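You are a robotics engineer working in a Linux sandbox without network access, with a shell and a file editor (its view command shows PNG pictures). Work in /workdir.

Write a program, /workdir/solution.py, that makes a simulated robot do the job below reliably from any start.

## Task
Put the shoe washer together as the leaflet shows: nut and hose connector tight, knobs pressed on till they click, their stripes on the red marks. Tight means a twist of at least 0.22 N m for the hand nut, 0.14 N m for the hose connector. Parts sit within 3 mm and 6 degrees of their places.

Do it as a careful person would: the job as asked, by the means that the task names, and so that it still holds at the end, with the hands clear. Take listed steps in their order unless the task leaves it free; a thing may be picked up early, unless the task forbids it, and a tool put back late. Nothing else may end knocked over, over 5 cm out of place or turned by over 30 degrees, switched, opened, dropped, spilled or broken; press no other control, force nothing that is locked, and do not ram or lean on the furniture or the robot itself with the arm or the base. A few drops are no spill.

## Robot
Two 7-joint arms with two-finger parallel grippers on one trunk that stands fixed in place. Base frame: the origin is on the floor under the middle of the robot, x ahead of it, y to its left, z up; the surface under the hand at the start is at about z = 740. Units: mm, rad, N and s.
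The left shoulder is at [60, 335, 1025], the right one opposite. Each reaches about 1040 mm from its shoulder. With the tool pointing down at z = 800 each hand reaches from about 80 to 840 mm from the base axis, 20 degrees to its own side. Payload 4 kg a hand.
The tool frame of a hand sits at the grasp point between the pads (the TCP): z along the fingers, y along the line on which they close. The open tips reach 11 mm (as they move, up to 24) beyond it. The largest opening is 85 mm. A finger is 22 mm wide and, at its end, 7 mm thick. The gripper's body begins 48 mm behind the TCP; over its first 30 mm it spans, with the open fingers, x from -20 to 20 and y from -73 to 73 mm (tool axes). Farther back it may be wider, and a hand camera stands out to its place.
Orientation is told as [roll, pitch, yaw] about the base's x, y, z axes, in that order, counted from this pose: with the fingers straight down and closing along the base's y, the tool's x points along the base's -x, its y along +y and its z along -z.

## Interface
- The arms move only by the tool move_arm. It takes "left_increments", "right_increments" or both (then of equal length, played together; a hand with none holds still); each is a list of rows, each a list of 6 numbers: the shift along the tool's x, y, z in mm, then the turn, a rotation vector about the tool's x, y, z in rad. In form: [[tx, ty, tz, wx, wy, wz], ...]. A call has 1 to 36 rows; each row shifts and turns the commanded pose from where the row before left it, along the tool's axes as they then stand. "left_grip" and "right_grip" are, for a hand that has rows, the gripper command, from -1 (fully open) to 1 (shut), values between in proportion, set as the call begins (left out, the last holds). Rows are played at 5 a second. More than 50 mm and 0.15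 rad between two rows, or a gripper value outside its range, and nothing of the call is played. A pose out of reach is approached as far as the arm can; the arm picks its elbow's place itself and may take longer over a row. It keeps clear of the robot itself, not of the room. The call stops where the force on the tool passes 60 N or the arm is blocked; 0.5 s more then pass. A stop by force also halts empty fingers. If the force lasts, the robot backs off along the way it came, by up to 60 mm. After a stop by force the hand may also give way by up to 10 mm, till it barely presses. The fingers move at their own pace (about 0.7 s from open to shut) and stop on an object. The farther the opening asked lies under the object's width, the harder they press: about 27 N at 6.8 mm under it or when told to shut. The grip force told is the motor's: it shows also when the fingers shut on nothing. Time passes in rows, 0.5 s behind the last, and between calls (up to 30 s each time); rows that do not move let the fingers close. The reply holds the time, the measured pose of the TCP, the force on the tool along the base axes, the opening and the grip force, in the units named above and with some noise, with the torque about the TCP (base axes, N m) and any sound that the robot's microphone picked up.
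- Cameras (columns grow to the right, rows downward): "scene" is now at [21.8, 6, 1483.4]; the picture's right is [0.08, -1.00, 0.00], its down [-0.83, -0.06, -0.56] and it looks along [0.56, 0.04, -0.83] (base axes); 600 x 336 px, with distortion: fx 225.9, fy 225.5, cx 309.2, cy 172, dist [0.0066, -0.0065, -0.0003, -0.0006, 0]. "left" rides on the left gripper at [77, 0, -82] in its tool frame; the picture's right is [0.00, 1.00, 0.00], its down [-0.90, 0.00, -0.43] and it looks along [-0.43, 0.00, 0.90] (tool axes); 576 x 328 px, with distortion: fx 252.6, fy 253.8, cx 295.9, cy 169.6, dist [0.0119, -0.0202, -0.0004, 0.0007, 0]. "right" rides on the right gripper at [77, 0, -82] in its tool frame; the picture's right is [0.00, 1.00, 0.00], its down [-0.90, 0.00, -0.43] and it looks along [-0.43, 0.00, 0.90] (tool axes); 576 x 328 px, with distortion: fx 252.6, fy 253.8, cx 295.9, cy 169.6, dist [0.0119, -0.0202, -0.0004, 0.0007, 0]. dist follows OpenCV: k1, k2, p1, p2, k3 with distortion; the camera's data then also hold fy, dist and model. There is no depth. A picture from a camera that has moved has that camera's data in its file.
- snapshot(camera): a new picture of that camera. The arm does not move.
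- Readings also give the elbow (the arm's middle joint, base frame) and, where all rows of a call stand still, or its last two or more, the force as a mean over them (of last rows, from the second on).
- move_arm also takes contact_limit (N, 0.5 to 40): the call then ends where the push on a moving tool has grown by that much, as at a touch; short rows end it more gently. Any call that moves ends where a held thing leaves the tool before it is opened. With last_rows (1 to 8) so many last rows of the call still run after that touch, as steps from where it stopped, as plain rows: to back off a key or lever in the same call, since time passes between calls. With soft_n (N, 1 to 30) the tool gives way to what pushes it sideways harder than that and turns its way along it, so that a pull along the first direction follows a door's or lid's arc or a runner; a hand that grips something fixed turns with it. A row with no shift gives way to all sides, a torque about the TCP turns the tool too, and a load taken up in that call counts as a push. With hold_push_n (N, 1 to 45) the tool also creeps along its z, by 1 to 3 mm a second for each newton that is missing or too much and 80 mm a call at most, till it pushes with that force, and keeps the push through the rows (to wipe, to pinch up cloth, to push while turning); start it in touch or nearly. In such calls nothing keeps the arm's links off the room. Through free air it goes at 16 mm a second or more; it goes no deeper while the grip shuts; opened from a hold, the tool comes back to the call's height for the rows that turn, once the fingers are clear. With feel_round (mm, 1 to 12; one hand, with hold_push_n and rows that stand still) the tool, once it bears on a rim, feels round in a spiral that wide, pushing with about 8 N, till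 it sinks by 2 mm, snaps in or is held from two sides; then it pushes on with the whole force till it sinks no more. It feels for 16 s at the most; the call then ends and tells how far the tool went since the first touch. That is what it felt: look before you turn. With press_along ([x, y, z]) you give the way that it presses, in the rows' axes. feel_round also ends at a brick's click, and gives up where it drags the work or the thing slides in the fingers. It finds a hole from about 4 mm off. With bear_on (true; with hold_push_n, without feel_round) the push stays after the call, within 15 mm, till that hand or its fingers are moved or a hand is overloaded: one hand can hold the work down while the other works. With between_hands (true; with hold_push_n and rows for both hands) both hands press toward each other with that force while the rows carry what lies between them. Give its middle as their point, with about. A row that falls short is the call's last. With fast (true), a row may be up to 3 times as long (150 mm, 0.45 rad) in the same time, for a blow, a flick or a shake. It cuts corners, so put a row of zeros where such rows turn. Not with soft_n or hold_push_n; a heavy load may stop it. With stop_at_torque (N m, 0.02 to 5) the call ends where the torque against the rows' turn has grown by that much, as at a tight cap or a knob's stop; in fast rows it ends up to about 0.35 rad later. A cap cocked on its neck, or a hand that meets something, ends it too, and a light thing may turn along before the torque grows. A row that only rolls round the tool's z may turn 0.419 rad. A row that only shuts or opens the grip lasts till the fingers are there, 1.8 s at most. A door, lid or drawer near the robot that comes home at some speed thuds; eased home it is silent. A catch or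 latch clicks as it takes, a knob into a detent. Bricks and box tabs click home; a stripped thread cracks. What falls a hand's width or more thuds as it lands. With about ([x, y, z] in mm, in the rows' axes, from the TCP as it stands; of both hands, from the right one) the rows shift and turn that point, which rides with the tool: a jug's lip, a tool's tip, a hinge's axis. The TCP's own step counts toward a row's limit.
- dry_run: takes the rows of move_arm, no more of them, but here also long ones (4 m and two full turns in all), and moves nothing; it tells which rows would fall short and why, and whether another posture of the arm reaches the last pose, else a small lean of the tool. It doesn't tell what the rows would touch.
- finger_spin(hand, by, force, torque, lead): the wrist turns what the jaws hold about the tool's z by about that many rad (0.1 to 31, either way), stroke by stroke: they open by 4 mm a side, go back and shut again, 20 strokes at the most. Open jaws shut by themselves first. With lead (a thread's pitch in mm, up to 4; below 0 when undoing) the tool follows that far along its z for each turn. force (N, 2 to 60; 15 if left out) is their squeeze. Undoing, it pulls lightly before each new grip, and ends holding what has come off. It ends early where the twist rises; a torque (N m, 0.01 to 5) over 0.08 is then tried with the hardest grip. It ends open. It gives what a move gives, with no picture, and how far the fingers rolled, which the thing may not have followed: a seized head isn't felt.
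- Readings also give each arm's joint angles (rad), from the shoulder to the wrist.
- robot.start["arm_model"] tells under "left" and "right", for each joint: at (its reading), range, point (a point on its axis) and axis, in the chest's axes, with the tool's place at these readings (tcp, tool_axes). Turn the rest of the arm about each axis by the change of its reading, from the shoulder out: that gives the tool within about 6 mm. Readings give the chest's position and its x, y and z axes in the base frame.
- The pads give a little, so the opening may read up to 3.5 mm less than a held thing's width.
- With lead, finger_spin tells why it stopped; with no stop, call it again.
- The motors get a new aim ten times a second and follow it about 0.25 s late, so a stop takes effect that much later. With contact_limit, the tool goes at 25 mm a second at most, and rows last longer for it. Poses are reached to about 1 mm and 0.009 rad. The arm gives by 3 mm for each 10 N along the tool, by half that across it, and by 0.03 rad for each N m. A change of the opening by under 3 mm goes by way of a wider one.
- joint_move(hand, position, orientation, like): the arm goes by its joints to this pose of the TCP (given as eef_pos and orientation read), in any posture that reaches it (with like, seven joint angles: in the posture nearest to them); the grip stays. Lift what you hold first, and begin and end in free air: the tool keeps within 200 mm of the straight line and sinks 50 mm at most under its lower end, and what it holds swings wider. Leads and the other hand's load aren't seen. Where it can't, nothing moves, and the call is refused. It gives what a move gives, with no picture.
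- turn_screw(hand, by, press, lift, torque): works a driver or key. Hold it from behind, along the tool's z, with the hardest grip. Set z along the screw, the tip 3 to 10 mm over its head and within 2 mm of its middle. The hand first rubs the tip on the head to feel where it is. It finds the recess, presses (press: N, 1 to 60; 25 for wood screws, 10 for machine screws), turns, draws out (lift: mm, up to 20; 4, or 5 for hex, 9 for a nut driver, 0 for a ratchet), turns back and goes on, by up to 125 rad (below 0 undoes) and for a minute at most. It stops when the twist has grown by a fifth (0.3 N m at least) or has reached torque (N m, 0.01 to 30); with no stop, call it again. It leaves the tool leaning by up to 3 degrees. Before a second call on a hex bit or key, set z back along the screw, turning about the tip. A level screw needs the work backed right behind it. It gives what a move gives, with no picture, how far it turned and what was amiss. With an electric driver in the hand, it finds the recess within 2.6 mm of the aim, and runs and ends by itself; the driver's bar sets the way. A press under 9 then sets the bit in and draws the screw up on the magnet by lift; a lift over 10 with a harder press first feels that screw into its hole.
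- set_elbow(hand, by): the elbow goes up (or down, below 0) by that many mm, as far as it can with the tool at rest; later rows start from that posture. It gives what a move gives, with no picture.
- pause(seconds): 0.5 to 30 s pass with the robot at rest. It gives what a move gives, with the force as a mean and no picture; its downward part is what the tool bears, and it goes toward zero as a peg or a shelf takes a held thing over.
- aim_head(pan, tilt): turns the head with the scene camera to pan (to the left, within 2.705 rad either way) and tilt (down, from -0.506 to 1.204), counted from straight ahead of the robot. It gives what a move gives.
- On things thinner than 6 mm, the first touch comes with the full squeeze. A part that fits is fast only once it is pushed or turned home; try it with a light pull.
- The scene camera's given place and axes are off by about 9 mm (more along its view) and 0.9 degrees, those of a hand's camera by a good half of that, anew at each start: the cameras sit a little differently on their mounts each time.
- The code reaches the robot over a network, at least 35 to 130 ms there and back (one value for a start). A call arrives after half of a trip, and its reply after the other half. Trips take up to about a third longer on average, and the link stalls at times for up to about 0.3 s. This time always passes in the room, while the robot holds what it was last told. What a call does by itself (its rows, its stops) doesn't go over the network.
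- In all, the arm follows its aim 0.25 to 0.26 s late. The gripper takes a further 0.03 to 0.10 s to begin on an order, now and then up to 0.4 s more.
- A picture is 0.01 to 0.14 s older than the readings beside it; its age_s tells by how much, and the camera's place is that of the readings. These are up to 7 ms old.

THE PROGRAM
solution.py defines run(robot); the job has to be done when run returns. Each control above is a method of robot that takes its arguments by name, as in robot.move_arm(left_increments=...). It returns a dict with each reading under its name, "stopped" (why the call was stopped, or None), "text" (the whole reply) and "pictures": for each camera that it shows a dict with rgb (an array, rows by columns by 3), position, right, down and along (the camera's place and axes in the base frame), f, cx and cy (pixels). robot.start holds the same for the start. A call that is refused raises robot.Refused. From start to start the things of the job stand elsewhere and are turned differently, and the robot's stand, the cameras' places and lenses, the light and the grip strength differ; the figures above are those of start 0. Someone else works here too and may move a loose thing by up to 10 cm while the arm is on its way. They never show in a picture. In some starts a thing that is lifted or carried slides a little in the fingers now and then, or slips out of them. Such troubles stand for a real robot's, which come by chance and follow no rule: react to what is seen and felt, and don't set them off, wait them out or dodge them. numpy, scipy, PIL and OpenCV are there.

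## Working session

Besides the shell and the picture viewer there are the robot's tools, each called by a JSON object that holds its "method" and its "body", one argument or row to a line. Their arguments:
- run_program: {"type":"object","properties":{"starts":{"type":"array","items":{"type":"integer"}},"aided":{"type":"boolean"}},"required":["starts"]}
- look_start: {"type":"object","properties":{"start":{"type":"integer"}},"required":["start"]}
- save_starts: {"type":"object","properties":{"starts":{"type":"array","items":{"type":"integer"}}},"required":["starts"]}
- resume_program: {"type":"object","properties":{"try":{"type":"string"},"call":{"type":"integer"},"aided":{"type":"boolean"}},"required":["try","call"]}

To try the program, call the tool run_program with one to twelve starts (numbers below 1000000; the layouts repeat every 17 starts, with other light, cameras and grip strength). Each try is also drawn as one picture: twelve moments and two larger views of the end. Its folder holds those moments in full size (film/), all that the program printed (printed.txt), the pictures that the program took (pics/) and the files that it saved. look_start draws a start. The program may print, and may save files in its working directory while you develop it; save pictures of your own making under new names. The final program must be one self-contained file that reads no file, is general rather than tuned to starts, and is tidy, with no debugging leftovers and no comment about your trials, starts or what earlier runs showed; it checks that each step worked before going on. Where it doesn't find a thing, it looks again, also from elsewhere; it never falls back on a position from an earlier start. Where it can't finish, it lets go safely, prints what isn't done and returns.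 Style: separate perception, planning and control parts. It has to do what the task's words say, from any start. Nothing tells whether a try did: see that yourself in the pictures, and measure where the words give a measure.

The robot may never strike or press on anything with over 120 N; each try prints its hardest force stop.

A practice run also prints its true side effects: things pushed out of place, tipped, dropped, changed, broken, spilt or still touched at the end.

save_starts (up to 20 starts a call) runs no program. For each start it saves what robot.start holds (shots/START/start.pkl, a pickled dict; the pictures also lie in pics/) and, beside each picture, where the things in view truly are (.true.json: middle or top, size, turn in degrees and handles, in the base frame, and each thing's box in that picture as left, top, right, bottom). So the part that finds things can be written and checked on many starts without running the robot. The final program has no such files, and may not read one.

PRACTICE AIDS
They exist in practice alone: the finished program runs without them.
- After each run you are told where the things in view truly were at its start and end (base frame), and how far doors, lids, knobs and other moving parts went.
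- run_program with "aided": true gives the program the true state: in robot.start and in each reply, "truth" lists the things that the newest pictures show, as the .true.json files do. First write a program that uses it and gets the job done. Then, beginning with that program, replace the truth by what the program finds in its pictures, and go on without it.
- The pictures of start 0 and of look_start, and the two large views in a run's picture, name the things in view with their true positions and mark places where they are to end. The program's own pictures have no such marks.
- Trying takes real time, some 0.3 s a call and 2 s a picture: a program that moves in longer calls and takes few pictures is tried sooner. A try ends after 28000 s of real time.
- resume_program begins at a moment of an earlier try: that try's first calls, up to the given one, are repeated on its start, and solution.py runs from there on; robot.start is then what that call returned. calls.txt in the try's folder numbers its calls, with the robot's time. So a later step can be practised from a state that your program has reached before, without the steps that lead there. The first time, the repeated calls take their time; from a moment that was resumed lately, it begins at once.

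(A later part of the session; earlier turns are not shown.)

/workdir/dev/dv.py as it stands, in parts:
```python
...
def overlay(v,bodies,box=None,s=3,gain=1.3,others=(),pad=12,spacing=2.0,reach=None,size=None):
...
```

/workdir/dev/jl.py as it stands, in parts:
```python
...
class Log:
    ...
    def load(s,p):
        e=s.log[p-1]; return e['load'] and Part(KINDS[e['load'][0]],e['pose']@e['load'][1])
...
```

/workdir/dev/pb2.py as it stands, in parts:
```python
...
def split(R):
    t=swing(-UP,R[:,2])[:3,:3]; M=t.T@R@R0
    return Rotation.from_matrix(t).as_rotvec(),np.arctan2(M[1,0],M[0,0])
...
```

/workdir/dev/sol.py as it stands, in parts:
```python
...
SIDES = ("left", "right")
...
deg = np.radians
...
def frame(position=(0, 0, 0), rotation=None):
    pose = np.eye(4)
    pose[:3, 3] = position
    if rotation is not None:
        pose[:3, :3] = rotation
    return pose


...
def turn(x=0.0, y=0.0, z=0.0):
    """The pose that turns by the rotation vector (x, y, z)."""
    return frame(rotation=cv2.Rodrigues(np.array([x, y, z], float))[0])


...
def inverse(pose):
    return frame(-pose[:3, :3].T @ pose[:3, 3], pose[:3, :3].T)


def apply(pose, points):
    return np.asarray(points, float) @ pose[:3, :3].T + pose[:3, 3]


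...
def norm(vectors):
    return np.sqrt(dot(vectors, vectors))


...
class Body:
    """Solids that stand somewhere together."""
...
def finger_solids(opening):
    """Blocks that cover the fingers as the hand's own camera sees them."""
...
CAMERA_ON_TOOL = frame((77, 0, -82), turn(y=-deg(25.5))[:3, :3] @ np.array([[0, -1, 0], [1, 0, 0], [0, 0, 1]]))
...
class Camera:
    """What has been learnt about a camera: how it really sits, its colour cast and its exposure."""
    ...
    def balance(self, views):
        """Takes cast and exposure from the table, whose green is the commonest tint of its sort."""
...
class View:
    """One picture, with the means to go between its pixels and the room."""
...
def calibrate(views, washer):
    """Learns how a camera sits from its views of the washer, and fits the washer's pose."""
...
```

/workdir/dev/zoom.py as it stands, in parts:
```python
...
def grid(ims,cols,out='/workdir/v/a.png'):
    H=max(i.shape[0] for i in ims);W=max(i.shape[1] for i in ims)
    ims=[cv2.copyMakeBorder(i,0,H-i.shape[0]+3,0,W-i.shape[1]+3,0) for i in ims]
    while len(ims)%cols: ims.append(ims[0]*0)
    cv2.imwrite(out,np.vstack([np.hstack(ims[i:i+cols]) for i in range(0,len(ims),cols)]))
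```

{"method": "run_program", "body": {
  "starts": [300,301,302,303,304,305,306,307,308]
}}

```text
start 300: the program ran to its end; ended at 1807 s after 1063 calls; force stops 0; side effects: none; picture: runs/030_start300/film.png
truly, at the start (base frame, mm): shoe washer middle [585.0, 163.0, 863.0], turned -89.0 degrees; wall brush middle [438.0, 803.0, 756.0], turned 13.0 degrees; wall brush middle [538.0, 684.0, 755.0], turned 149.0 degrees; lint filter middle [763.0, 515.0, 825.0], turned 0.0 degrees; wall brush middle [626.0, 456.0, 825.0], turned 59.0 degrees; wall brush middle [574.0, -200.0, 825.0], turned 67.0 degrees; wall brush middle [467.0, -161.0, 825.0], turned -170.0 degrees; lint filter middle [432.0, -317.0, 825.0], turned 178.0 degrees; wall brush middle [748.0, -195.0, 825.0], turned 72.0 degrees; wash disc middle [500.0, 420.0, 755.0], turned -87.0 degrees; black brush ring middle [542.0, -67.0, 755.0], turned -80.0 degrees; spindle spacer middle [775.0, 438.0, 748.0], turned -176.0 degrees; orange brush ring middle [679.0, -77.0, 755.0], turned 1.0 degrees; spindle spacer middle [692.0, 405.0, 748.0], turned -8.0 degrees; yellow brush ring middle [422.0, -75.0, 755.0], turned -100.0 degrees; soap cup middle [891.0, -49.0, 758.0], turned 162.0 degrees
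truly, at the end (base frame, mm): shoe washer middle [585.0, 163.0, 863.0], turned -89.0 degrees; wall brush middle [643.0, 256.0, 910.0], turned -44.0 degrees; wall brush middle [645.0, 73.0, 910.0], turned -134.0 degrees; lint filter middle [552.0, 297.0, 910.0], turned 1.0 degrees; wall brush middle [461.0, 253.0, 910.0], turned 46.0 degrees; wall brush middle [463.0, 70.0, 910.0], turned 136.0 degrees; wall brush middle [424.0, 162.0, 910.0], turned 91.0 degrees; lint filter middle [555.0, 29.0, 910.0], turned -179.0 degrees; wall brush middle [682.0, 164.0, 910.0], turned -89.0 degrees; wash disc middle [553.0, 163.0, 819.0], turned -90.0 degrees; black brush ring middle [553.0, 163.0, 849.0], turned -90.0 degrees; orange brush ring middle [553.0, 163.0, 895.0], turned 1.0 degrees; yellow brush ring middle [553.0, 163.0, 941.0], turned -89.0 degrees; soap cup middle [891.0, -49.0, 758.0], turned 162.0 degrees; hand nut middle [553.0, 163.0, 967.0], turned 85.0 degrees; hose connector middle [358.0, 85.0, 757.0], turned -82.0 degrees
Trying again: the wall brush left the fingers.
Trying again: the wall brush left the fingers.
Trying again: the wall brush didn't go in.
Trying again: the wall brush left the fingers.
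Trying again: the lint filter isn't in its place.
Stopping: no lint filter was found.
Not fitted: lint filter, knob, knob, soap cup, hose connector.

start 301: the program ran to its end; ended at 1585 s after 851 calls; force stops 0; side effects: none; picture: runs/030_start301/film.png
truly, at the start (base frame, mm): shoe washer middle [411.0, -5.0, 863.0], turned -89.0 degrees; wall brush middle [448.0, 225.0, 825.0], turned 83.0 degrees; wall brush middle [418.0, 348.0, 825.0], turned 52.0 degrees; lint filter middle [263.0, 491.0, 825.0], turned -117.0 degrees; wall brush middle [427.0, 524.0, 825.0], turned 82.0 degrees; wall brush middle [625.0, -449.0, 756.0], turned -88.0 degrees; wall brush middle [250.0, -469.0, 825.0], turned 92.0 degrees; lint filter middle [375.0, -340.0, 825.0], turned -33.0 degrees; wall brush middle [720.0, -379.0, 756.0], turned -94.0 degrees; wash disc middle [288.0, 278.0, 755.0], turned -86.0 degrees; black brush ring middle [400.0, -234.0, 755.0], turned -80.0 degrees; spindle spacer middle [556.0, 322.0, 748.0], turned 32.0 degrees; orange brush ring middle [648.0, -248.0, 755.0], turned -71.0 degrees; spindle spacer middle [660.0, 114.0, 748.0], turned -78.0 degrees; yellow brush ring middle [256.0, -233.0, 755.0], turned -84.0 degrees; soap cup middle [491.0, -322.0, 758.0], turned -87.0 degrees
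truly, at the end (base frame, mm): shoe washer middle [411.0, -4.0, 863.0], turned -89.0 degrees; wall brush middle [468.0, 88.0, 910.0], turned -43.0 degrees; wall brush middle [250.0, -8.0, 910.0], turned 91.0 degrees; lint filter middle [377.0, 129.0, 910.0], turned 1.0 degrees; wall brush middle [285.0, 84.0, 910.0], turned 46.0 degrees; wall brush middle [508.0, -2.0, 910.0], turned -88.0 degrees; wall brush middle [472.0, -95.0, 910.0], turned -134.0 degrees; lint filter middle [382.0, -139.0, 910.0], turned -179.0 degrees; wall brush middle [289.0, -98.0, 910.0], turned 137.0 degrees; wash disc middle [379.0, -5.0, 819.0], turned -89.0 degrees; black brush ring middle [379.0, -5.0, 849.0], turned -89.0 degrees; orange brush ring middle [379.0, -5.0, 895.0], turned 1.0 degrees; yellow brush ring middle [379.0, -6.0, 941.0], turned -89.0 degrees; soap cup middle [570.0, -34.0, 993.0], turned -88.0 degrees; hand nut middle [379.0, -5.0, 967.0], turned 9.0 degrees; hose connector middle [571.0, -101.0, 992.0], turned 86.0 degrees
The shoe washer is together.

start 302: the program ran to its end; ended at 1532 s after 828 calls; force stops 0; side effects: none; picture: runs/030_start302/film.png
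truly, at the start (base frame, mm): shoe washer middle [502.0, -42.0, 863.0], turned -90.0 degrees; wall brush middle [466.0, 182.0, 825.0], turned 113.0 degrees; wall brush middle [330.0, 499.0, 825.0], turned -18.0 degrees; lint filter middle [473.0, 494.0, 825.0], turned -29.0 degrees; wall brush middle [651.0, 312.0, 825.0], turned 110.0 degrees; wall brush middle [265.0, -380.0, 825.0], turned 92.0 degrees; wall brush middle [747.0, -244.0, 825.0], turned 86.0 degrees; lint filter middle [578.0, -497.0, 835.0], turned 94.0 degrees; wall brush middle [421.0, -517.0, 825.0], turned -179.0 degrees; wash disc middle [341.0, 209.0, 755.0], turned -93.0 degrees; black brush ring middle [433.0, -279.0, 755.0], turned -73.0 degrees; spindle spacer middle [547.0, 161.0, 748.0], turned -100.0 degrees; orange brush ring middle [598.0, -280.0, 755.0], turned 63.0 degrees; spindle spacer middle [522.0, 268.0, 748.0], turned 144.0 degrees; yellow brush ring middle [308.0, -280.0, 755.0], turned 94.0 degrees; soap cup middle [502.0, -378.0, 758.0], turned -78.0 degrees
truly, at the end (base frame, mm): shoe washer middle [502.0, -42.0, 863.0], turned -90.0 degrees; wall brush middle [416.0, 15.0, 900.0], turned 45.0 degrees; wall brush middle [563.0, 49.0, 910.0], turned -45.0 degrees; lint filter middle [472.0, 93.0, 910.0], turned 0.0 degrees; wall brush middle [342.0, -40.0, 910.0], turned 90.0 degrees; wall brush middle [561.0, -133.0, 910.0], turned -135.0 degrees; wall brush middle [379.0, -132.0, 910.0], turned 135.0 degrees; lint filter middle [469.0, -175.0, 910.0], turned 180.0 degrees; wall brush middle [600.0, -43.0, 910.0], turned -90.0 degrees; wash disc middle [471.0, -42.0, 819.0], turned -91.0 degrees; black brush ring middle [471.0, -42.0, 849.0], turned -91.0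 degrees; orange brush ring middle [471.0, -42.0, 895.0], turned 89.0 degrees; yellow brush ring middle [471.0, -42.0, 941.0], turned 89.0 degrees; soap cup middle [660.0, -76.0, 993.0], turned 0.0 degrees; hand nut middle [471.0, -42.0, 967.0], turned -99.0 degrees; hose connector middle [660.0, -143.0, 992.0], turned -49.0 degrees
Trying again: the wall brush didn't go in.
Trying again: the hose connector left the fingers.
The shoe washer is together.

start 303: the program ran to its end; ended at 1605 s after 854 calls; force stops 0; side effects: none; picture: runs/030_start303/film.png
truly, at the start (base frame, mm): shoe washer middle [482.0, 0.0, 863.0], turned -90.0 degrees; wall brush middle [389.0, 540.0, 825.0], turned -39.0 degrees; wall brush middle [388.0, 414.0, 835.0], turned -91.0 degrees; lint filter middle [625.0, 466.0, 825.0], turned -168.0 degrees; wall brush middle [521.0, 272.0, 756.0], turned -178.0 degrees; wall brush middle [416.0, -572.0, 755.0], turned 2.0 degrees; wall brush middle [498.0, -559.0, 755.0], turned 36.0 degrees; lint filter middle [484.0, -479.0, 825.0], turned 11.0 degrees; wall brush middle [668.0, -380.0, 825.0], turned 93.0 degrees; wash disc middle [386.0, 257.0, 755.0], turned -175.0 degrees; black brush ring middle [506.0, -250.0, 755.0], turned -79.0 degrees; spindle spacer middle [609.0, 322.0, 748.0], turned 102.0 degrees; orange brush ring middle [690.0, -286.0, 755.0], turned -171.0 degrees; spindle spacer middle [463.0, 526.0, 748.0], turned -100.0 degrees; yellow brush ring middle [333.0, -276.0, 755.0], turned -97.0 degrees; soap cup middle [591.0, -307.0, 758.0], turned -91.0 degrees
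truly, at the end (base frame, mm): shoe washer middle [481.0, 0.0, 863.0], turned -90.0 degrees; wall brush middle [541.0, 91.0, 910.0], turned -45.0 degrees; wall brush middle [359.0, 92.0, 910.0], turned 45.0 degrees; lint filter middle [450.0, 134.0, 910.0], turned 0.0 degrees; wall brush middle [579.0, 0.0, 910.0], turned -90.0 degrees; wall brush middle [321.0, 0.0, 910.0], turned 90.0 degrees; wall brush middle [541.0, -91.0, 910.0], turned -135.0 degrees; lint filter middle [450.0, -134.0, 910.0], turned -180.0 degrees; wall brush middle [358.0, -91.0, 910.0], turned 135.0 degrees; wash disc middle [450.0, 0.0, 819.0], turned 179.0 degrees; black brush ring middle [450.0, 0.0, 849.0], turned -91.0 degrees; orange brush ring middle [450.0, 0.0, 895.0], turned 180.0 degrees; yellow brush ring middle [450.0, 0.0, 941.0], turned -91.0 degrees; soap cup middle [640.0, -34.0, 993.0], turned -180.0 degrees; hand nut middle [450.0, 0.0, 967.0], turned 8.0 degrees; hose connector middle [640.0, -100.0, 992.0], turned 51.0 degrees
The shoe washer is together.

start 304: the program ran to its end; ended at 2062 s after 1027 calls; force stops 0; side effects: none; picture: runs/030_start304/film.png
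truly, at the start (base frame, mm): shoe washer middle [541.0, 151.0, 863.0], turned -89.0 degrees; wall brush middle [566.0, 701.0, 825.0], turned 121.0 degrees; wall brush middle [455.0, 655.0, 825.0], turned 35.0 degrees; lint filter middle [731.0, 627.0, 825.0], turned -13.0 degrees; wall brush middle [634.0, 414.0, 825.0], turned -120.0 degrees; wall brush middle [413.0, -325.0, 825.0], turned 29.0 degrees; wall brush middle [606.0, -194.0, 825.0], turned -151.0 degrees; lint filter middle [814.0, -172.0, 825.0], turned 43.0 degrees; wall brush middle [687.0, -198.0, 825.0], turned -171.0 degrees; wash disc middle [405.0, 406.0, 755.0], turned -94.0 degrees; black brush ring middle [499.0, -86.0, 755.0], turned -77.0 degrees; spindle spacer middle [524.0, 373.0, 748.0], turned 38.0 degrees; orange brush ring middle [654.0, -87.0, 755.0], turned 161.0 degrees; spindle spacer middle [731.0, 352.0, 748.0], turned 180.0 degrees; yellow brush ring middle [371.0, -95.0, 755.0], turned -91.0 degrees; soap cup middle [532.0, -191.0, 758.0], turned -89.0 degrees
truly, at the end (base frame, mm): shoe washer middle [541.0, 151.0, 863.0], turned -89.0 degrees; wall brush middle [380.0, 148.0, 910.0], turned 91.0 degrees; wall brush middle [417.0, 240.0, 910.0], turned 47.0 degrees; lint filter middle [508.0, 284.0, 910.0], turned 1.0 degrees; wall brush middle [599.0, 243.0, 910.0], turned -44.0 degrees; wall brush middle [419.0, 58.0, 910.0], turned 136.0 degrees; wall brush middle [639.0, 151.0, 910.0], turned -89.0 degrees; lint filter middle [512.0, 16.0, 910.0], turned -179.0 degrees; wall brush middle [602.0, 61.0, 910.0], turned -134.0 degrees; wash disc middle [509.0, 150.0, 819.0], turned -89.0 degrees; black brush ring middle [510.0, 150.0, 849.0], turned -89.0 degrees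; orange brush ring middle [510.0, 151.0, 895.0], turned -179.0 degrees; yellow brush ring middle [510.0, 150.0, 941.0], turned -89.0 degrees; soap cup middle [700.0, 120.0, 993.0], turned 1.0 degrees; hand nut middle [510.0, 150.0, 967.0], turned -6.0 degrees; hose connector middle [701.0, 53.0, 992.0], turned -43.0 degrees
Trying again: the hose connector left the fingers.
Trying again: no hose connector could be gripped.
Trying again: no hose connector could be gripped.
Trying again: no hose connector could be gripped.
Trying again: no hose connector could be gripped.
Trying again: no hose connector could be gripped.
Trying again: no hose connector could be gripped.
The shoe washer is together.

start 305: the program ran to its end; ended at 1382 s after 730 calls; force stops 0; side effects: none; picture: runs/030_start305/film.png
truly, at the start (base frame, mm): shoe washer middle [565.0, 55.0, 863.0], turned -92.0 degrees; wall brush middle [650.0, 537.0, 825.0], turned -118.0 degrees; wall brush middle [636.0, 261.0, 825.0], turned 74.0 degrees; lint filter middle [731.0, 489.0, 825.0], turned -36.0 degrees; wall brush middle [722.0, 269.0, 825.0], turned -120.0 degrees; wall brush middle [368.0, -423.0, 825.0], turned -28.0 degrees; wall brush middle [391.0, -291.0, 825.0], turned 167.0 degrees; lint filter middle [731.0, -150.0, 825.0], turned 115.0 degrees; wall brush middle [445.0, -428.0, 825.0], turned -174.0 degrees; wash disc middle [430.0, 323.0, 755.0], turned -91.0 degrees; black brush ring middle [548.0, -188.0, 755.0], turned -84.0 degrees; spindle spacer middle [769.0, 380.0, 748.0], turned 75.0 degrees; orange brush ring middle [757.0, -254.0, 755.0], turned 77.0 degrees; spindle spacer middle [552.0, 272.0, 748.0], turned -96.0 degrees; yellow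 brush ring middle [425.0, -179.0, 755.0], turned -89.0 degrees; soap cup middle [648.0, -158.0, 758.0], turned 148.0 degrees
truly, at the end (base frame, mm): shoe washer middle [565.0, 55.0, 863.0], turned -92.0 degrees; wall brush middle [623.0, -37.0, 910.0], turned -137.0 degrees; wall brush middle [445.0, 150.0, 910.0], turned 43.0 degrees; lint filter middle [538.0, 190.0, 910.0], turned -2.0 degrees; wall brush middle [663.0, 52.0, 910.0], turned -92.0 degrees; wall brush middle [405.0, 61.0, 910.0], turned 88.0 degrees; wall brush middle [440.0, -32.0, 910.0], turned 133.0 degrees; lint filter middle [530.0, -78.0, 910.0], turned 178.0 degrees; wall brush middle [629.0, 145.0, 910.0], turned -47.0 degrees; wash disc middle [534.0, 56.0, 819.0], turned -92.0 degrees; black brush ring middle [534.0, 56.0, 849.0], turned -90.0 degrees; orange brush ring middle [534.0, 56.0, 895.0], turned 88.0 degrees; yellow brush ring middle [534.0, 56.0, 941.0], turned -92.0 degrees; soap cup middle [723.0, 17.0, 993.0], turned 88.0 degrees; hand nut middle [534.0, 56.0, 967.0], turned 7.0 degrees; hose connector middle [721.0, -49.0, 992.0], turned 11.0 degrees
Trying again: the fingers missed the spacer.
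The shoe washer is together.

start 306: the program ran to its end; ended at 1781 s after 1005 calls; force stops 0; side effects: none; picture: runs/030_start306/film.png
truly, at the start (base frame, mm): shoe washer middle [482.0, 0.0, 863.0], turned -90.0 degrees; wall brush middle [415.0, 527.0, 825.0], turned 37.0 degrees; wall brush middle [325.0, 496.0, 825.0], turned -11.0 degrees; lint filter middle [649.0, 195.0, 825.0], turned 89.0 degrees; wall brush middle [581.0, 200.0, 825.0], turned -111.0 degrees; wall brush middle [290.0, -410.0, 835.0], turned -90.0 degrees; wall brush middle [366.0, -465.0, 825.0], turned 172.0 degrees; lint filter middle [719.0, -444.0, 825.0], turned 17.0 degrees; wall brush middle [552.0, -230.0, 825.0], turned -35.0 degrees; wash disc middle [354.0, 258.0, 755.0], turned -86.0 degrees; black brush ring middle [448.0, -232.0, 755.0], turned -80.0 degrees; orange brush ring middle [707.0, -254.0, 755.0], turned 86.0 degrees; spindle spacer middle [493.0, 232.0, 748.0], turned -99.0 degrees; yellow brush ring middle [291.0, -239.0, 755.0], turned -35.0 degrees; soap cup middle [448.0, -326.0, 758.0], turned -97.0 degrees; hand nut middle [621.0, 325.0, 751.0], turned 168.0 degrees
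truly, at the end (base frame, mm): shoe washer middle [481.0, 0.0, 863.0], turned -90.0 degrees; wall brush middle [541.0, 91.0, 910.0], turned -45.0 degrees; wall brush middle [359.0, 92.0, 910.0], turned 45.0 degrees; lint filter middle [450.0, 134.0, 910.0], turned 0.0 degrees; wall brush middle [321.0, 0.0, 910.0], turned 90.0 degrees; wall brush middle [541.0, -92.0, 910.0], turned -135.0 degrees; wall brush middle [358.0, -91.0, 910.0], turned 135.0 degrees; lint filter middle [449.0, -134.0, 910.0], turned -180.0 degrees; wall brush middle [579.0, -1.0, 910.0], turned -90.0 degrees; wash disc middle [450.0, 0.0, 819.0], turned -90.0 degrees; black brush ring middle [450.0, 0.0, 849.0], turned -91.0 degrees; orange brush ring middle [450.0, 0.0, 895.0], turned 87.0 degrees; yellow brush ring middle [450.0, 0.0, 941.0], turned -1.0 degrees; soap cup middle [640.0, -34.0, 993.0], turned 0.0 degrees; hand nut middle [450.0, 0.0, 967.0], turned 118.0 degrees; hose connector middle [640.0, -100.0, 992.0], turned 166.0 degrees
Trying again: the fingers missed the spacer.
Trying again: the wall brush left the fingers.
Trying again: the lint filter didn't go in.
Trying again: the lint filter didn't go in.
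The shoe washer is together.

start 307: the program ran to its end; ended at 1564 s after 815 calls; force stops 0; side effects: none; picture: runs/030_start307/film.png
truly, at the start (base frame, mm): shoe washer middle [465.0, 13.0, 863.0], turned -87.0 degrees; wall brush middle [424.0, 521.0, 825.0], turned 51.0 degrees; wall brush middle [676.0, 422.0, 825.0], turned -35.0 degrees; lint filter middle [622.0, 351.0, 825.0], turned 118.0 degrees; wall brush middle [536.0, 415.0, 835.0], turned -90.0 degrees; wall brush middle [482.0, -349.0, 825.0], turned -79.0 degrees; wall brush middle [419.0, -416.0, 835.0], turned -125.0 degrees; lint filter middle [774.0, -263.0, 825.0], turned 13.0 degrees; wall brush middle [636.0, -308.0, 756.0], turned -16.0 degrees; wash disc middle [345.0, 289.0, 755.0], turned 88.0 degrees; black brush ring middle [440.0, -230.0, 755.0], turned -101.0 degrees; spindle spacer middle [583.0, 252.0, 748.0], turned 153.0 degrees; orange brush ring middle [569.0, -258.0, 755.0], turned -94.0 degrees; spindle spacer middle [456.0, 263.0, 748.0], turned -77.0 degrees; yellow brush ring middle [314.0, -264.0, 755.0], turned -87.0 degrees; soap cup middle [702.0, -188.0, 758.0], turned 177.0 degrees
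truly, at the end (base frame, mm): shoe washer middle [465.0, 13.0, 863.0], turned -87.0 degrees; wall brush middle [338.0, 97.0, 910.0], turned 48.0 degrees; wall brush middle [520.0, 107.0, 910.0], turned -42.0 degrees; lint filter middle [441.0, -123.0, 910.0], turned -176.0 degrees; wall brush middle [305.0, 4.0, 910.0], turned 93.0 degrees; wall brush middle [530.0, -75.0, 910.0], turned -132.0 degrees; wall brush middle [348.0, -86.0, 910.0], turned 138.0 degrees; lint filter middle [426.0, 145.0, 910.0], turned 3.0 degrees; wall brush middle [563.0, 18.0, 910.0], turned -86.0 degrees; wash disc middle [434.0, 11.0, 819.0], turned 93.0 degrees; black brush ring middle [434.0, 11.0, 849.0], turned -87.0 degrees; orange brush ring middle [434.0, 11.0, 895.0], turned -87.0 degrees; yellow brush ring middle [434.0, 11.0, 941.0], turned 3.0 degrees; soap cup middle [625.0, -11.0, 993.0], turned 93.0 degrees; hand nut middle [434.0, 11.0, 967.0], turned 173.0 degrees; hose connector middle [629.0, -78.0, 992.0], turned -90.0 degrees
Trying again: the fingers missed the yellow brush ring.
Trying again: the hand nut left the fingers.
The shoe washer is together.

start 308: the program ran to its end; ended at 2185 s after 1113 calls; force stops 0; side effects: none; picture: runs/030_start308/film.png
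truly, at the start (base frame, mm): shoe washer middle [409.0, -64.0, 863.0], turned -94.0 degrees; wall brush middle [570.0, 319.0, 825.0], turned -103.0 degrees; wall brush middle [538.0, 258.0, 825.0], turned -23.0 degrees; lint filter middle [660.0, 133.0, 825.0], turned 116.0 degrees; wall brush middle [494.0, 476.0, 825.0], turned 71.0 degrees; wall brush middle [240.0, -526.0, 825.0], turned 103.0 degrees; wall brush middle [288.0, -415.0, 825.0], turned -33.0 degrees; lint filter middle [370.0, -523.0, 825.0], turned 33.0 degrees; wall brush middle [652.0, -397.0, 825.0], turned 86.0 degrees; wash disc middle [296.0, 207.0, 755.0], turned -97.0 degrees; black brush ring middle [400.0, -300.0, 755.0], turned -90.0 degrees; spindle spacer middle [422.0, 206.0, 748.0], turned -66.0 degrees; orange brush ring middle [553.0, -306.0, 755.0], turned -97.0 degrees; spindle spacer middle [342.0, 442.0, 748.0], turned -113.0 degrees; yellow brush ring middle [290.0, -308.0, 755.0], turned 80.0 degrees; hand nut middle [576.0, 152.0, 751.0], turned -62.0 degrees
truly, at the end (base frame, mm): shoe washer middle [409.0, -64.0, 863.0], turned -94.0 degrees; wall brush middle [249.0, -54.0, 910.0], turned 86.0 degrees; wall brush middle [474.0, 22.0, 910.0], turned -49.0 degrees; lint filter middle [386.0, 71.0, 910.0], turned -4.0 degrees; wall brush middle [292.0, 35.0, 910.0], turned 41.0 degrees; wall brush middle [507.0, -70.0, 910.0], turned -94.0 degrees; wall brush middle [463.0, -159.0, 910.0], turned -139.0 degrees; lint filter middle [368.0, -196.0, 910.0], turned 177.0 degrees; wall brush middle [280.0, -148.0, 910.0], turned 131.0 degrees; wash disc middle [377.0, -62.0, 819.0], turned 177.0 degrees; black brush ring middle [377.0, -62.0, 849.0], turned -93.0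 degrees; orange brush ring middle [377.0, -62.0, 895.0], turned -94.0 degrees; yellow brush ring middle [377.0, -62.0, 941.0], turned 86.0 degrees; soap cup middle [565.0, -108.0, 993.0], turned 176.0 degrees; hand nut middle [377.0, -62.0, 967.0], turned -90.0 degrees; hose connector middle [561.0, -174.0, 992.0], turned 117.0 degrees
Trying again: the knob left the fingers.
Trying again: no way leads to the part.
Trying again: no way leads to the part.
Trying again: no way leads to the part.
The shoe washer is together.
```

```bash
cd /workdir; for s in 300 302; do ls runs/030_start$s/pics/*.png | wc -l; done; ls runs/030_start300/pics | tail -5; cat runs/030_start300/pics/$(ls runs/030_start300/pics | grep json | tail -1); echo; grep -c . runs/030_start30[02]/calls.txt; cat dev/dv.py | head -60
```

```text
197
101
989_left.png
994_right.json
994_right.png
997_right.json
997_right.png
{"position": [352.9, -46.3, 1175.2], "right": [0.8635, 0.4875, -0.129], "down": [0.5043, -0.8371, 0.2117], "along": [-0.0048, -0.2479, -0.9688], "f": 252.6, "cx": 295.9, "cy": 169.6, "fy": 253.8, "dist": [0.0119, -0.0202, -0.0004, 0.0007, 0], "model": "radial", "age_s": 0.028}
runs/030_start300/calls.txt:1063
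runs/030_start302/calls.txt:828
from sol import *
import glob,json,pickle,time
from zoom import grid
def rundir(run): return glob.glob(f'/workdir/runs/{int(run):03d}_*')[0]
def loadv(run,cams=None):
    cams=cams or {c:Camera() for c in ('left','right','scene')}; out={}
    for f in sorted(glob.glob(f'{rundir(run)}/pics/*.json')):
        if 'true' in f: continue
        p=json.load(open(f)); p['rgb']=cv2.imread(f[:-4]+'png')[:,:,::-1].copy()
        n,c=f.split('/')[-1][:-5].split('_'); n=int(n)
        v=View(p,cams[c],shift(*-np.array({'left':(0.1,0.27,-1.6),'right':(1.14,-0.23,-0.5),'scene':(0,0,0)}[c]))@frame(p['position'],np.array([p[k] for k in ('right','down','along')]).T)@inverse(CAMERA_ON_TOOL)); v.name=f'{n}{c[0]}'; v.side=c; out[n if n else c]=v
    return out,cams
def overlay(v,bodies,box=None,s=3,gain=1.3,others=(),pad=12,spacing=2.0,reach=None,size=None):
    Es=[Edges(v,b,others,spacing) for b in bodies]
    if box is None:
        px=np.vstack([v.project(b.corners()) for b in bodies]); lo=np.clip(px.min(0)-pad,0,v.size-20).astype(int); hi=np.clip(px.max(0)+pad,lo+10,v.size).astype(int); box=(*lo,*hi)
    if box=='all': box=(0,0,*v.size)
    x0,y0,x1,y1=box
    if size: s=size/max(x1-x0,y1-y0)
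    M=np.array([[s,0,(0.5-x0)*s-0.5],[0,s,(0.5-y0)*s-0.5]],float)
    im=cv2.warpAffine(v.rgb[:,:,::-1].copy(),M,(int((x1-x0)*s),int((y1-y0)*s)),flags=cv2.INTER_CUBIC)
    im=np.clip(255*(np.maximum(im,0)/255.)**(1/gain),0,255).astype(np.uint8)
    T=lambda p:tuple(np.round(((np.array(p)-[x0,y0]+0.5)*s-0.5)*16).astype(int).tolist())
    for E in Es:
        if not E.count: continue
        for p,t in zip(E.pixels,E.tangent): cv2.line(im,T(p-t*.4),T(p+t*.4),(255,0,255),1,cv2.LINE_AA,4)
        if reach:
            E.measure(reach)
            for p,w in zip(E.found,E.weight):
                if w>.1: cv2.circle(im,T(p),12,(0,255,255),-1,cv2.LINE_AA,4)
    cv2.putText(im,getattr(v,'name',''),(2,12),0,.45,(0,255,255),1)
    return im
def ps(T): return f'{np.round(T[:3,3],2).tolist()} yaw {np.degrees(heading(T)):.2f} lean {np.degrees(lean(T)):.1f}'
def fitdims(views,make,params,free,pose,spreads,cameras=(),iters=6,others=(),reaches=None,spacing=2.0):
    """offline: fit shape parameters too (edge points follow the solids' corners)"""
    params=dict(params)
    for it in range(iters):
        solids=make(params)
        reach=(reaches or [3,2,2,2,1.5,1.5,1.5,1.5,1.5])[it]
        pose=fit_edges(views,Body(solids,pose),spreads,(reach,),others=others,cameras=cameras).pose
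        if reach>2: continue
        gs=[g for g in (Edges(v,Body(solids,pose),others,spacing) for v in views) if g.count]
        for g in gs: g.measure(reach)
        def dense(sol,eye):
            return [s.edge_points(eye,0.1) for s in sol]
        from scipy.spatial import cKDTree
        D=[]
        for g in gs:
            eye=apply(inverse(pose),g.view.eye); base=dense(solids,eye)
            own=np.concatenate([np.full(len(p),i) for i,(p,_) in enumerate(base)]); P=np.vstack([p for p,_ in base])
            d0,i0=cKDTree(P).query(g.local); dl=[]
            for k in free:
                q=dict(params); q[k]+=0.3; alt=dense(make(q),eye); d=np.zeros_like(g.local)
                for i in np.unique(own[i0]):
                    m=own[i0]==i
                    if len(alt[i][0])==len(base[i][0]) and np.allclose(alt[i][0],base[i][0]): continue
                    _,j=cKDTree(alt[i][0]).query(g.local[m]); dd=alt[i][0][j]-P[i0[m]]; t=alt[i][1][j]; d[m]=(dd-t*dot(dd,t)[:,None])/0.3
                dl.append(d)
            D.append(np.array(dl))
        pv=frame(pose[:3,3]); nc=6+6*len(cameras)
```

View /workdir/runs/030_start302/film.png

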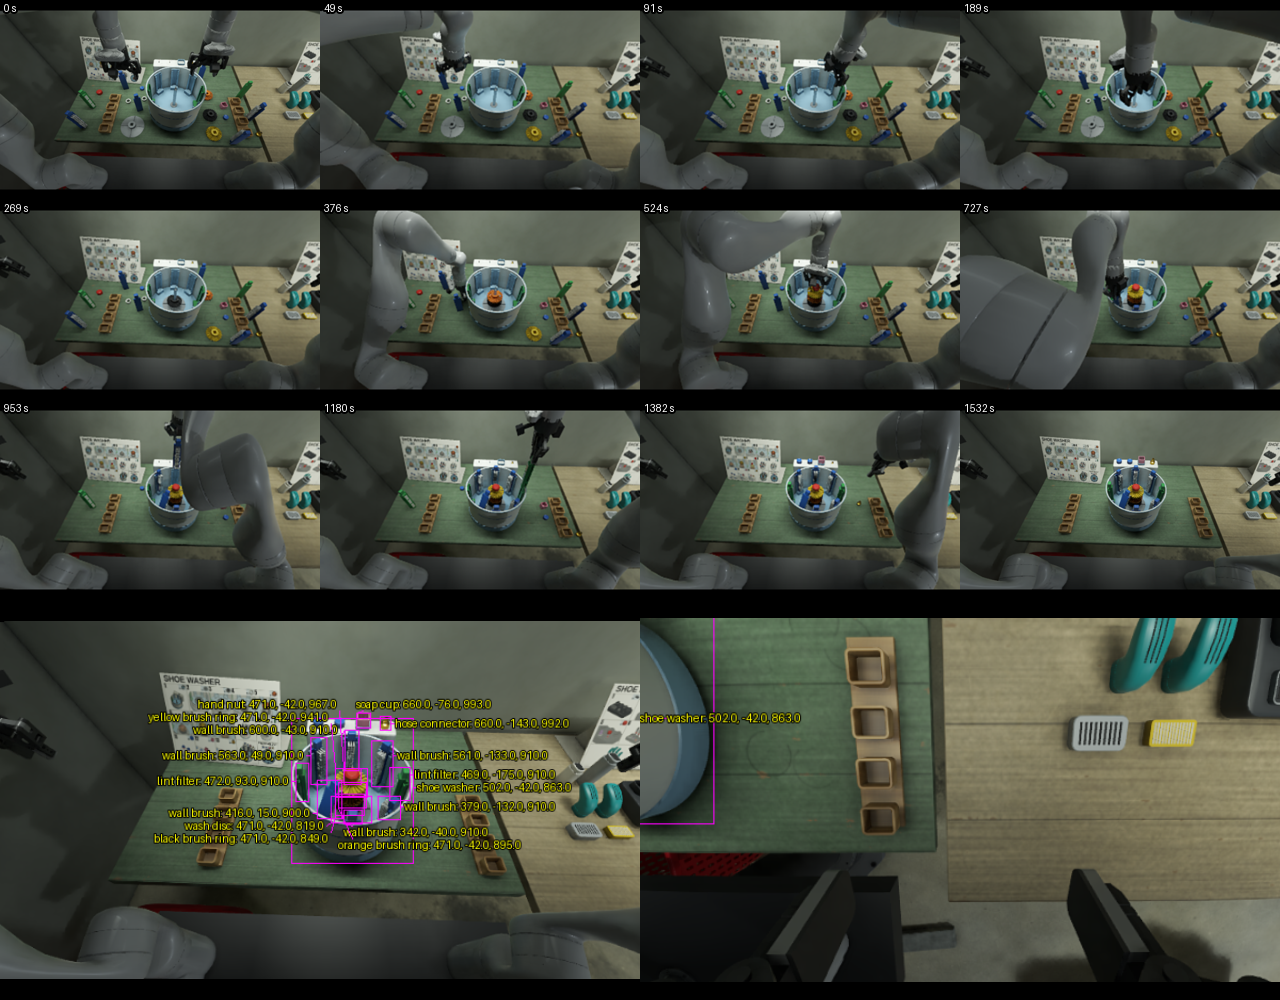

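```bash
cd /workdir; cat src/30_vision.py
```

```text
# ======================================================================================
# Perception: pictures, colours and model fitting
# ======================================================================================

CAMERA_ON_TOOL = frame((77, 0, -82), turn(y=-deg(25.5))[:3, :3] @ np.array([[0, -1, 0], [1, 0, 0], [0, 0, 1]]))
TABLE_TINT = np.array([-0.15, -0.24])
# Hue range (degrees) and the saturations from which a colour begins to count and counts in full,
# in the plane of log(red / green) and log(blue / green).
HUES = {"blue": (92, 176, 0.13, 0.23), "green": (192, 252, 0.42, 0.6), "red": (-24, 2, 0.5, 0.8),
        "pink": (-14, 32, 0.15, 0.3), "orange": (-68, -38, 0.45, 0.7), "yellow": (-92, -74, 0.4, 0.65),
        "brass": (-92, -66, 0.4, 0.65), "wood": (-70, -40, 0.1, 0.22), "pale": (125, 175, 0.06, 0.14),
        "deep blue": (105, 139, 0.24, 0.4)}
# Colours without a hue: the brightness, counted from the table's, at which they begin to count and count in full.
SHADES = {"black": (0.2, -0.3), "bristle": (-1.1, -0.7), "grey": (-0.3, 0.2), "white": (0.0, 0.4), "print": (0.0, 0.4)}
TELLING = (*HUES, *SHADES, "table")


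@dataclass
class Camera:
    """What has been learnt about a camera: how it really sits, its colour cast and its exposure."""
    mount: np.ndarray = field(default_factory=lambda: np.eye(4))
    cast: np.ndarray = field(default_factory=lambda: np.zeros(2))
    level: float = 4.5      # log brightness of the table

    def balance(self, views):
        """Takes cast and exposure from the table, whose green is the commonest tint of its sort."""
        steep = [view.rays(view.grid)[:, 2].reshape(view.grid.shape[:2]) < -0.75 for view in views]
        tints = np.vstack([view.tint[1::3, 1::3][chosen] for view, chosen in zip(views, steep)])
        lights = np.concatenate([view.light[1::3, 1::3][chosen] for view, chosen in zip(views, steep)])
        tint = TABLE_TINT
        for width in (0.1, 0.08, 0.06, 0.05, 0.05):
            weights = np.exp(-(norm(tints - tint) / width) ** 2) * (lights > 3.5) + 1e-12
            tint = weights @ tints / weights.sum()
        self.cast, self.level = tint - TABLE_TINT, weights @ lights / weights.sum()
        for view in views:
            view.rated.clear()


class View:
    """One picture, with the means to go between its pixels and the room."""

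    def __init__(self, picture, camera, tool, screens=()):
        self.rgb, self.camera, self.screens = np.asarray(picture["rgb"], np.float32), camera, list(screens)
        axes = np.array([picture[name] for name in ("right", "down", "along")], float).T
        # The camera's place is taken from the tool's reading, since the moves are made by that.
        self.told = frame((tool @ CAMERA_ON_TOOL)[:3, 3], Rotation.from_matrix(axes).as_matrix())
        self.focus = np.array([picture["f"], picture.get("fy", picture["f"])])
        self.centre = np.array([picture["cx"], picture["cy"]])
        self.lens = np.array(picture.get("dist", np.zeros(5)), float)
        self.size = np.array(self.rgb.shape[1::-1])
        self.grid = np.stack(np.meshgrid(*(np.arange(1, size, 3, dtype=np.int16) for size in self.size)), -1)
        logs = np.log(cv2.GaussianBlur(self.rgb, (0, 0), 0.6) + 6)
        self.tint, self.light, self.rated = logs[..., ::2] - logs[..., 1:2], logs.mean(2), {}

    @property
    def pose(self):
        return self.told @ self.camera.mount

    @property
    def eye(self):
        return self.pose[:3, 3]

    def pixels(self, local):
        """Pixels of points given in the camera's frame; points behind it land far outside."""
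        depth = np.maximum(local[..., 2], 1e-3)
        x, y = np.clip(local[..., 0] / depth, -9, 9), np.clip(local[..., 1] / depth, -9, 9)
        k1, k2, p1, p2, k3, fx, fy, cx, cy = np.r_[self.lens, self.focus, self.centre].tolist()
        square = np.minimum(x * x + y * y, 2.5)
        radial = 1 + square * (k1 + square * (k2 + square * k3)) + 2 * (p1 * y + p2 * x)
        return np.stack([(x * radial + p2 * square) * fx + cx, (y * radial + p1 * square) * fy + cy], -1)

    def project(self, points):
        return self.pixels(apply(inverse(self.pose), points))

    def rays(self, pixels):
        matrix = np.array([[self.focus[0], 0, self.centre[0]], [0, self.focus[1], self.centre[1]], [0, 0, 1]])
        flat = cv2.undistortPoints(np.array(pixels, float).reshape(-1, 1, 2), matrix, self.lens)[:, 0]
        return unit(np.c_[flat, np.ones(len(flat))]) @ self.pose[:3, :3].T

    def holds(self, pixels, border=1.0):
        return np.all((pixels >= border) & (pixels <= self.size - 1 - border), axis=-1)

    def sees(self, points, others=()):
        """Which points lie in the picture with nothing known in front of them."""
        offsets = points - self.eye
        free = first_hit([*self.screens, *others], self.eye, unit(offsets)) > norm(offsets) - 2
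        return free & self.holds(self.project(points))

    def evidence(self, colour):
        """How much each pixel looks like one of the telling colours, from 0 to 1."""
        if colour not in self.rated:
            self.rated[colour] = np.rint(255 * self._rate(colour)).astype(np.uint8)
        return self.rated[colour] * np.float32(1 / 255)

    def _rate(self, colour):
        tint, light = self.tint - self.camera.cast, self.light - self.camera.level
        if colour in HUES:
            low, high, faint, full = HUES[colour]
            off = abs(wrap(np.degrees(np.arctan2(tint[..., 1], tint[..., 0])) - (low + high) / 2, 360))
            return ramp(off - (high - low) / 2, 7, 0) * ramp(norm(tint), faint, full)
        if colour in SHADES:
            return ramp(norm(tint - (0, -0.02)), 0.19, 0.11) * ramp(light, *SHADES[colour])
        return ramp(norm(tint - TABLE_TINT), 0.14, 0.08)


def sample(image, pixels):
    """Bicubic values of an image at a table of pixels."""
    table = np.ascontiguousarray(pixels, np.float32)
    return cv2.remap(image, table[..., 0], table[..., 1], cv2.INTER_CUBIC, borderMode=cv2.BORDER_REPLICATE)


class Edges:
    """The edges of a body that a view should show, and where the picture really has them."""

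    def __init__(self, view, body, others=(), spacing=3.0):
        self.view = view
        eye = apply(inverse(body.pose), view.eye)
        found = [solid.edge_points(eye, spacing * norm(solid.middle - eye) / view.focus[0]) for solid in body.solids]
        local, along = (np.vstack(part) for part in zip(*found))
        points, along = apply(body.pose, local), along @ body.pose[:3, :3].T
        pixels = view.project(points)
        tangent = view.project(points + along) - pixels
        distance = norm(points - view.eye)
        keep = view.holds(pixels, 3) & (norm(tangent) * distance > 0.1 * view.focus[0])
        self.local, self.pixels, self.tangent = local[keep], pixels[keep], unit(tangent[keep])
        self.normal = self.tangent[:, ::-1] * (1, -1)
        self.count = 0
        if keep.any():
            self._keep_real(body, [*view.screens, *others], distance[keep])

    def _keep_real(self, body, others, distance):
        """Keeps the edges in sight at which the colour or the slope of the surface changes."""
        flanks = np.vstack([self.pixels + offset * self.normal for offset in (-0.4, 0.4)])
        rays = self.view.rays(flanks)
        depth, index, normals = (part.reshape(2, len(distance), *part.shape[1:])
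                                 for part in body.cast(self.view.eye, rays))
        wider = self.view.rays(np.vstack([self.pixels + offset * self.normal for offset in (-2, 2)]))
        screened = first_hit(others, self.view.eye, wider).reshape(2, -1).min(0) < distance + 2
        colours = np.array([solid.colour for solid in body.solids] + [""])[index]
        differs = (colours[0] != colours[1]) | (dot(normals[0], normals[1]) < 0.75)
        keep = differs & ~screened & (depth.min(0) > distance - 3) & (depth.min(0) < distance + 12)
        self.local, self.pixels = self.local[keep], self.pixels[keep]
        self.tangent, self.normal = self.tangent[keep], self.normal[keep]
        self.colours, self.rise = colours[:, keep], (normals[1, keep, 2] - normals[0, keep, 2])
        self.count = int(keep.sum())

    def _slopes(self, image, steps, chosen=slice(None)):
        """Change of an image across each edge, at the given distances from it."""
        across = self.pixels[chosen, None] + self.normal[chosen, None] * steps[:, None]
        half, side = self.normal[chosen, None] * 0.7, self.tangent[chosen, None] * 0.8
        return sum(sample(image, across + half + offset) - sample(image, across - half + offset)
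                   for offset in (-side, side)) / 2

    def _expected_change(self, steps):
        """How well the picture changes as the colours on both sides, or light from above, demand."""
        response = np.zeros((self.count, len(steps)))
        telling = np.zeros(self.count, bool)
        differs = self.colours[0] != self.colours[1]
        for colour in np.unique(self.colours):
            sign = (self.colours[1] == colour) * 1.0 - (self.colours[0] == colour)
            chosen = differs & (sign != 0)
            if chosen.any() and colour in TELLING:
                image = self.view.evidence(colour)
                image = (image + self.view.evidence("deep blue")) / 2 if colour == "blue" else image
                response[chosen] += sign[chosen, None] * self._slopes(image, steps, chosen)
                telling |= chosen
        shaded = ~telling & (abs(self.rise) > 0.6) & np.all(self.colours != "", axis=0)
        if shaded.any():
            response[shaded] = 1.5 * np.sign(self.rise[shaded, None]) * self._slopes(self.view.light, steps, shaded)
        return response

    def measure(self, reach):
        """Finds each edge within `reach` pixels: by colour if that is far, else by contrast."""
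        steps = np.arange(-reach, reach + 0.01, 0.25 if reach <= 2 else 0.5)
        if reach <= 2:
            response = norm(self._slopes(self.view.rgb, steps)) / 60
        else:
            response = self._expected_change(steps)
        before, middle, after = response[:, :-2], response[:, 1:-1], response[:, 2:]
        peaks = np.where((middle > before) & (middle >= after), np.minimum(middle, 0.8), 0)
        best = np.argmax(peaks * np.exp(-(steps[1:-1] / reach) ** 2), axis=1)
        rows = np.arange(self.count)
        before, middle, after = before[rows, best], middle[rows, best], after[rows, best]
        between = np.clip((after - before) / np.maximum(2 * (2 * middle - before - after), 1e-6), -0.5, 0.5)
        self.found = self.pixels + self.normal * (steps[best + 1] + between * (steps[1] - steps[0]))[:, None]
        self.weight = ramp(peaks[rows, best], 0.06, 0.4)

    def misses(self, camera_from_body):
        return dot(self.view.pixels(apply(camera_from_body, self.local)) - self.found, self.normal)


def solve(misses, weights, spreads, drift, scale):
    """Robust least squares over small steps, each of which has a prior spread about `-drift`."""
    spreads, step = np.asarray(spreads, float), np.zeros(len(spreads))
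    current = misses(step)
    jacobian = np.array([(misses(probe) - current) * 100 for probe in np.diag(spreads) / 100]).T
    for _ in range(5):
        weight = weights / (1 + ((current + jacobian @ step) / scale) ** 2) / max(scale, 0.7) ** 2
        normal = jacobian.T @ (weight[:, None] * jacobian) + np.eye(len(spreads))
        step = -np.linalg.solve(normal, jacobian.T @ (weight * current) + drift / spreads)
    return step * spreads, np.sqrt(np.diag(np.linalg.inv(normal))) * spreads


@dataclass
class Fit:
    pose: np.ndarray
    share: float        # of the expected edges, the share that lies where the pose puts it
    doubt: np.ndarray   # standard deviation of the pose's six numbers


def fit_edges(views, body, spreads, reaches=(6, 3, 2, 1.5), others=(), pivot=None, cameras=(), spacing=3.0):
    """Moves a body till its edges lie on those in the views.

    `spreads` tell how far it may shift and turn in the axes of `pivot` (by default the room's axes
    at the body).  The mounts of `cameras` are corrected along with it.
    """
    if pivot is None:
        pivot = frame(body.pose[:3, 3])
    spreads = np.r_[spreads, np.tile([6, 6, 6, 0.015, 0.015, 0.015], len(cameras))]
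    pose, drift, doubt, share = body.pose, np.zeros(len(spreads)), spreads, 0.0

    def moved(step):
        return pivot @ nudge(step) @ inverse(pivot) @ pose

    def misses(step):
        mounts = {id(camera): nudge(step[6 * number:]) for number, camera in enumerate(cameras, 1)}
        at, eyes = moved(step), [group.view.pose @ mounts.get(id(group.view.camera), np.eye(4)) for group in groups]
        return np.concatenate([group.misses(inverse(eye) @ at) for group, eye in zip(groups, eyes)])

    for reach in reaches:
        groups = [Edges(view, Body(body.solids, pose), others, spacing) for view in views]
        groups = [group for group in groups if group.count]
        if not groups:
            return Fit(pose, 0.0, spreads[:6])
        for group in groups:
            group.measure(reach)
        weights = np.concatenate([group.weight for group in groups])
        step, doubt = solve(misses, weights, spreads, drift, max(0.4, reach / 4))
        share = float(np.mean((abs(misses(step)) < max(0.9, reach / 3)) & (weights > 0.15)))
        pose, drift = moved(step), drift + step
        for number, camera in enumerate(cameras, 1):
            camera.mount = camera.mount @ nudge(step[6 * number:])
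    return Fit(pose, share, doubt[:6])
```

```bash
cd /workdir/dev; export OMP_NUM_THREADS=1 OPENBLAS_NUM_THREADS=1; cat > fl.py <<'E'
from ds import *
class Fin:
    """a try of the final build: cameras are calibrated again from its first pictures"""
    def __init__(s,run,start,W):
        d=glob.glob(f'/workdir/runs/{run:03d}_start{start}')[0]; s.cams={c:Camera() for c in SIDES}
        s.fs=[f for f in sorted(glob.glob(d+'/pics/*.json'),key=lambda f:int(f.split('/')[-1].split('_')[0])) if '/000_' not in f and 'true' not in f]
        s.calls=[int(f.split('/')[-1].split('_')[0]) for f in s.fs]; s.W=W
        for side in SIDES:
            idx=[i for i,f in enumerate(s.fs) if side in f][:12]; vs=[s.view(i,85) for i in idx]
            s.cams[side].balance(vs[3:]); fit=calibrate(vs[:3],s.W); s.W=fit.pose
    def view(s,i,opening=45):
        f=s.fs[i]; p=json.load(open(f)); p['rgb']=cv2.imread(f[:-4]+'png')[:,:,::-1].copy(); c=f.split('_')[-1][:-5]
        tool=frame(p['position'],Rotation.from_matrix(np.array([p[k] for k in ('right','down','along')]).T).as_matrix())@inverse(CAMERA_ON_TOOL)
        v=View(p,s.cams[c],tool,[Body(finger_solids(opening),tool)]); v.name=f'{i} c{s.calls[i]}{c[0]}'; v.tool=tool; return v
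def Wof(x,y,yaw): a=deg(yaw+90); return frame((x-31.5*np.cos(a),y-31.5*np.sin(a),740))@turn(z=a)
E
cat > q1.py <<'E'
from fl import *
import sys
if sys.argv[1]=='302':
    F=Fin(30,302,Wof(502,-42,-90)); pickle.dump(F,open('/tmp/F302.pkl','wb'))
    idx=[i for i in range(40,len(F.fs)) if norm((F.view(i).tool[:3,3]-apply(F.W,(-95,95,0)))[:2])<45]; print(idx)
    idx=sorted(set(idx+[idx[-1]+1]))[:9]+list(range(len(F.fs)-3,len(F.fs)))
    grid([overlay(F.view(i),[],'all',0.8,1.3) for i in idx],3); import shutil; shutil.copy('/workdir/v/a.png','/workdir/v/b302.png')
else:
    F=Fin(30,300,Wof(585,163,-89)); pickle.dump(F,open('/tmp/F300.pkl','wb'))
    idx=[i for i in range(60,len(F.fs)) if min(norm((F.view(i).tool[:3,3]-apply(F.W,(0,y,0)))[:2]) for y in (137,-137))<30]; print(idx,[F.calls[i] for i in idx])
    idx=sorted(set(idx[:4]+[idx[3]+1,idx[3]+2]))[:6]
    import time; time.sleep(4); grid([overlay(F.view(i),[],'all',0.8,1.3) for i in idx],3); import shutil; shutil.copy('/workdir/v/a.png','/workdir/v/b300.png')
E
(python3 q1.py 302 &) ; python3 q1.py 300; sleep 1
```

```text
[48, 49]
[109, 110, 111, 114, 115, 118, 147, 180] [820, 832, 835, 854, 868, 877, 971, 1080]
```

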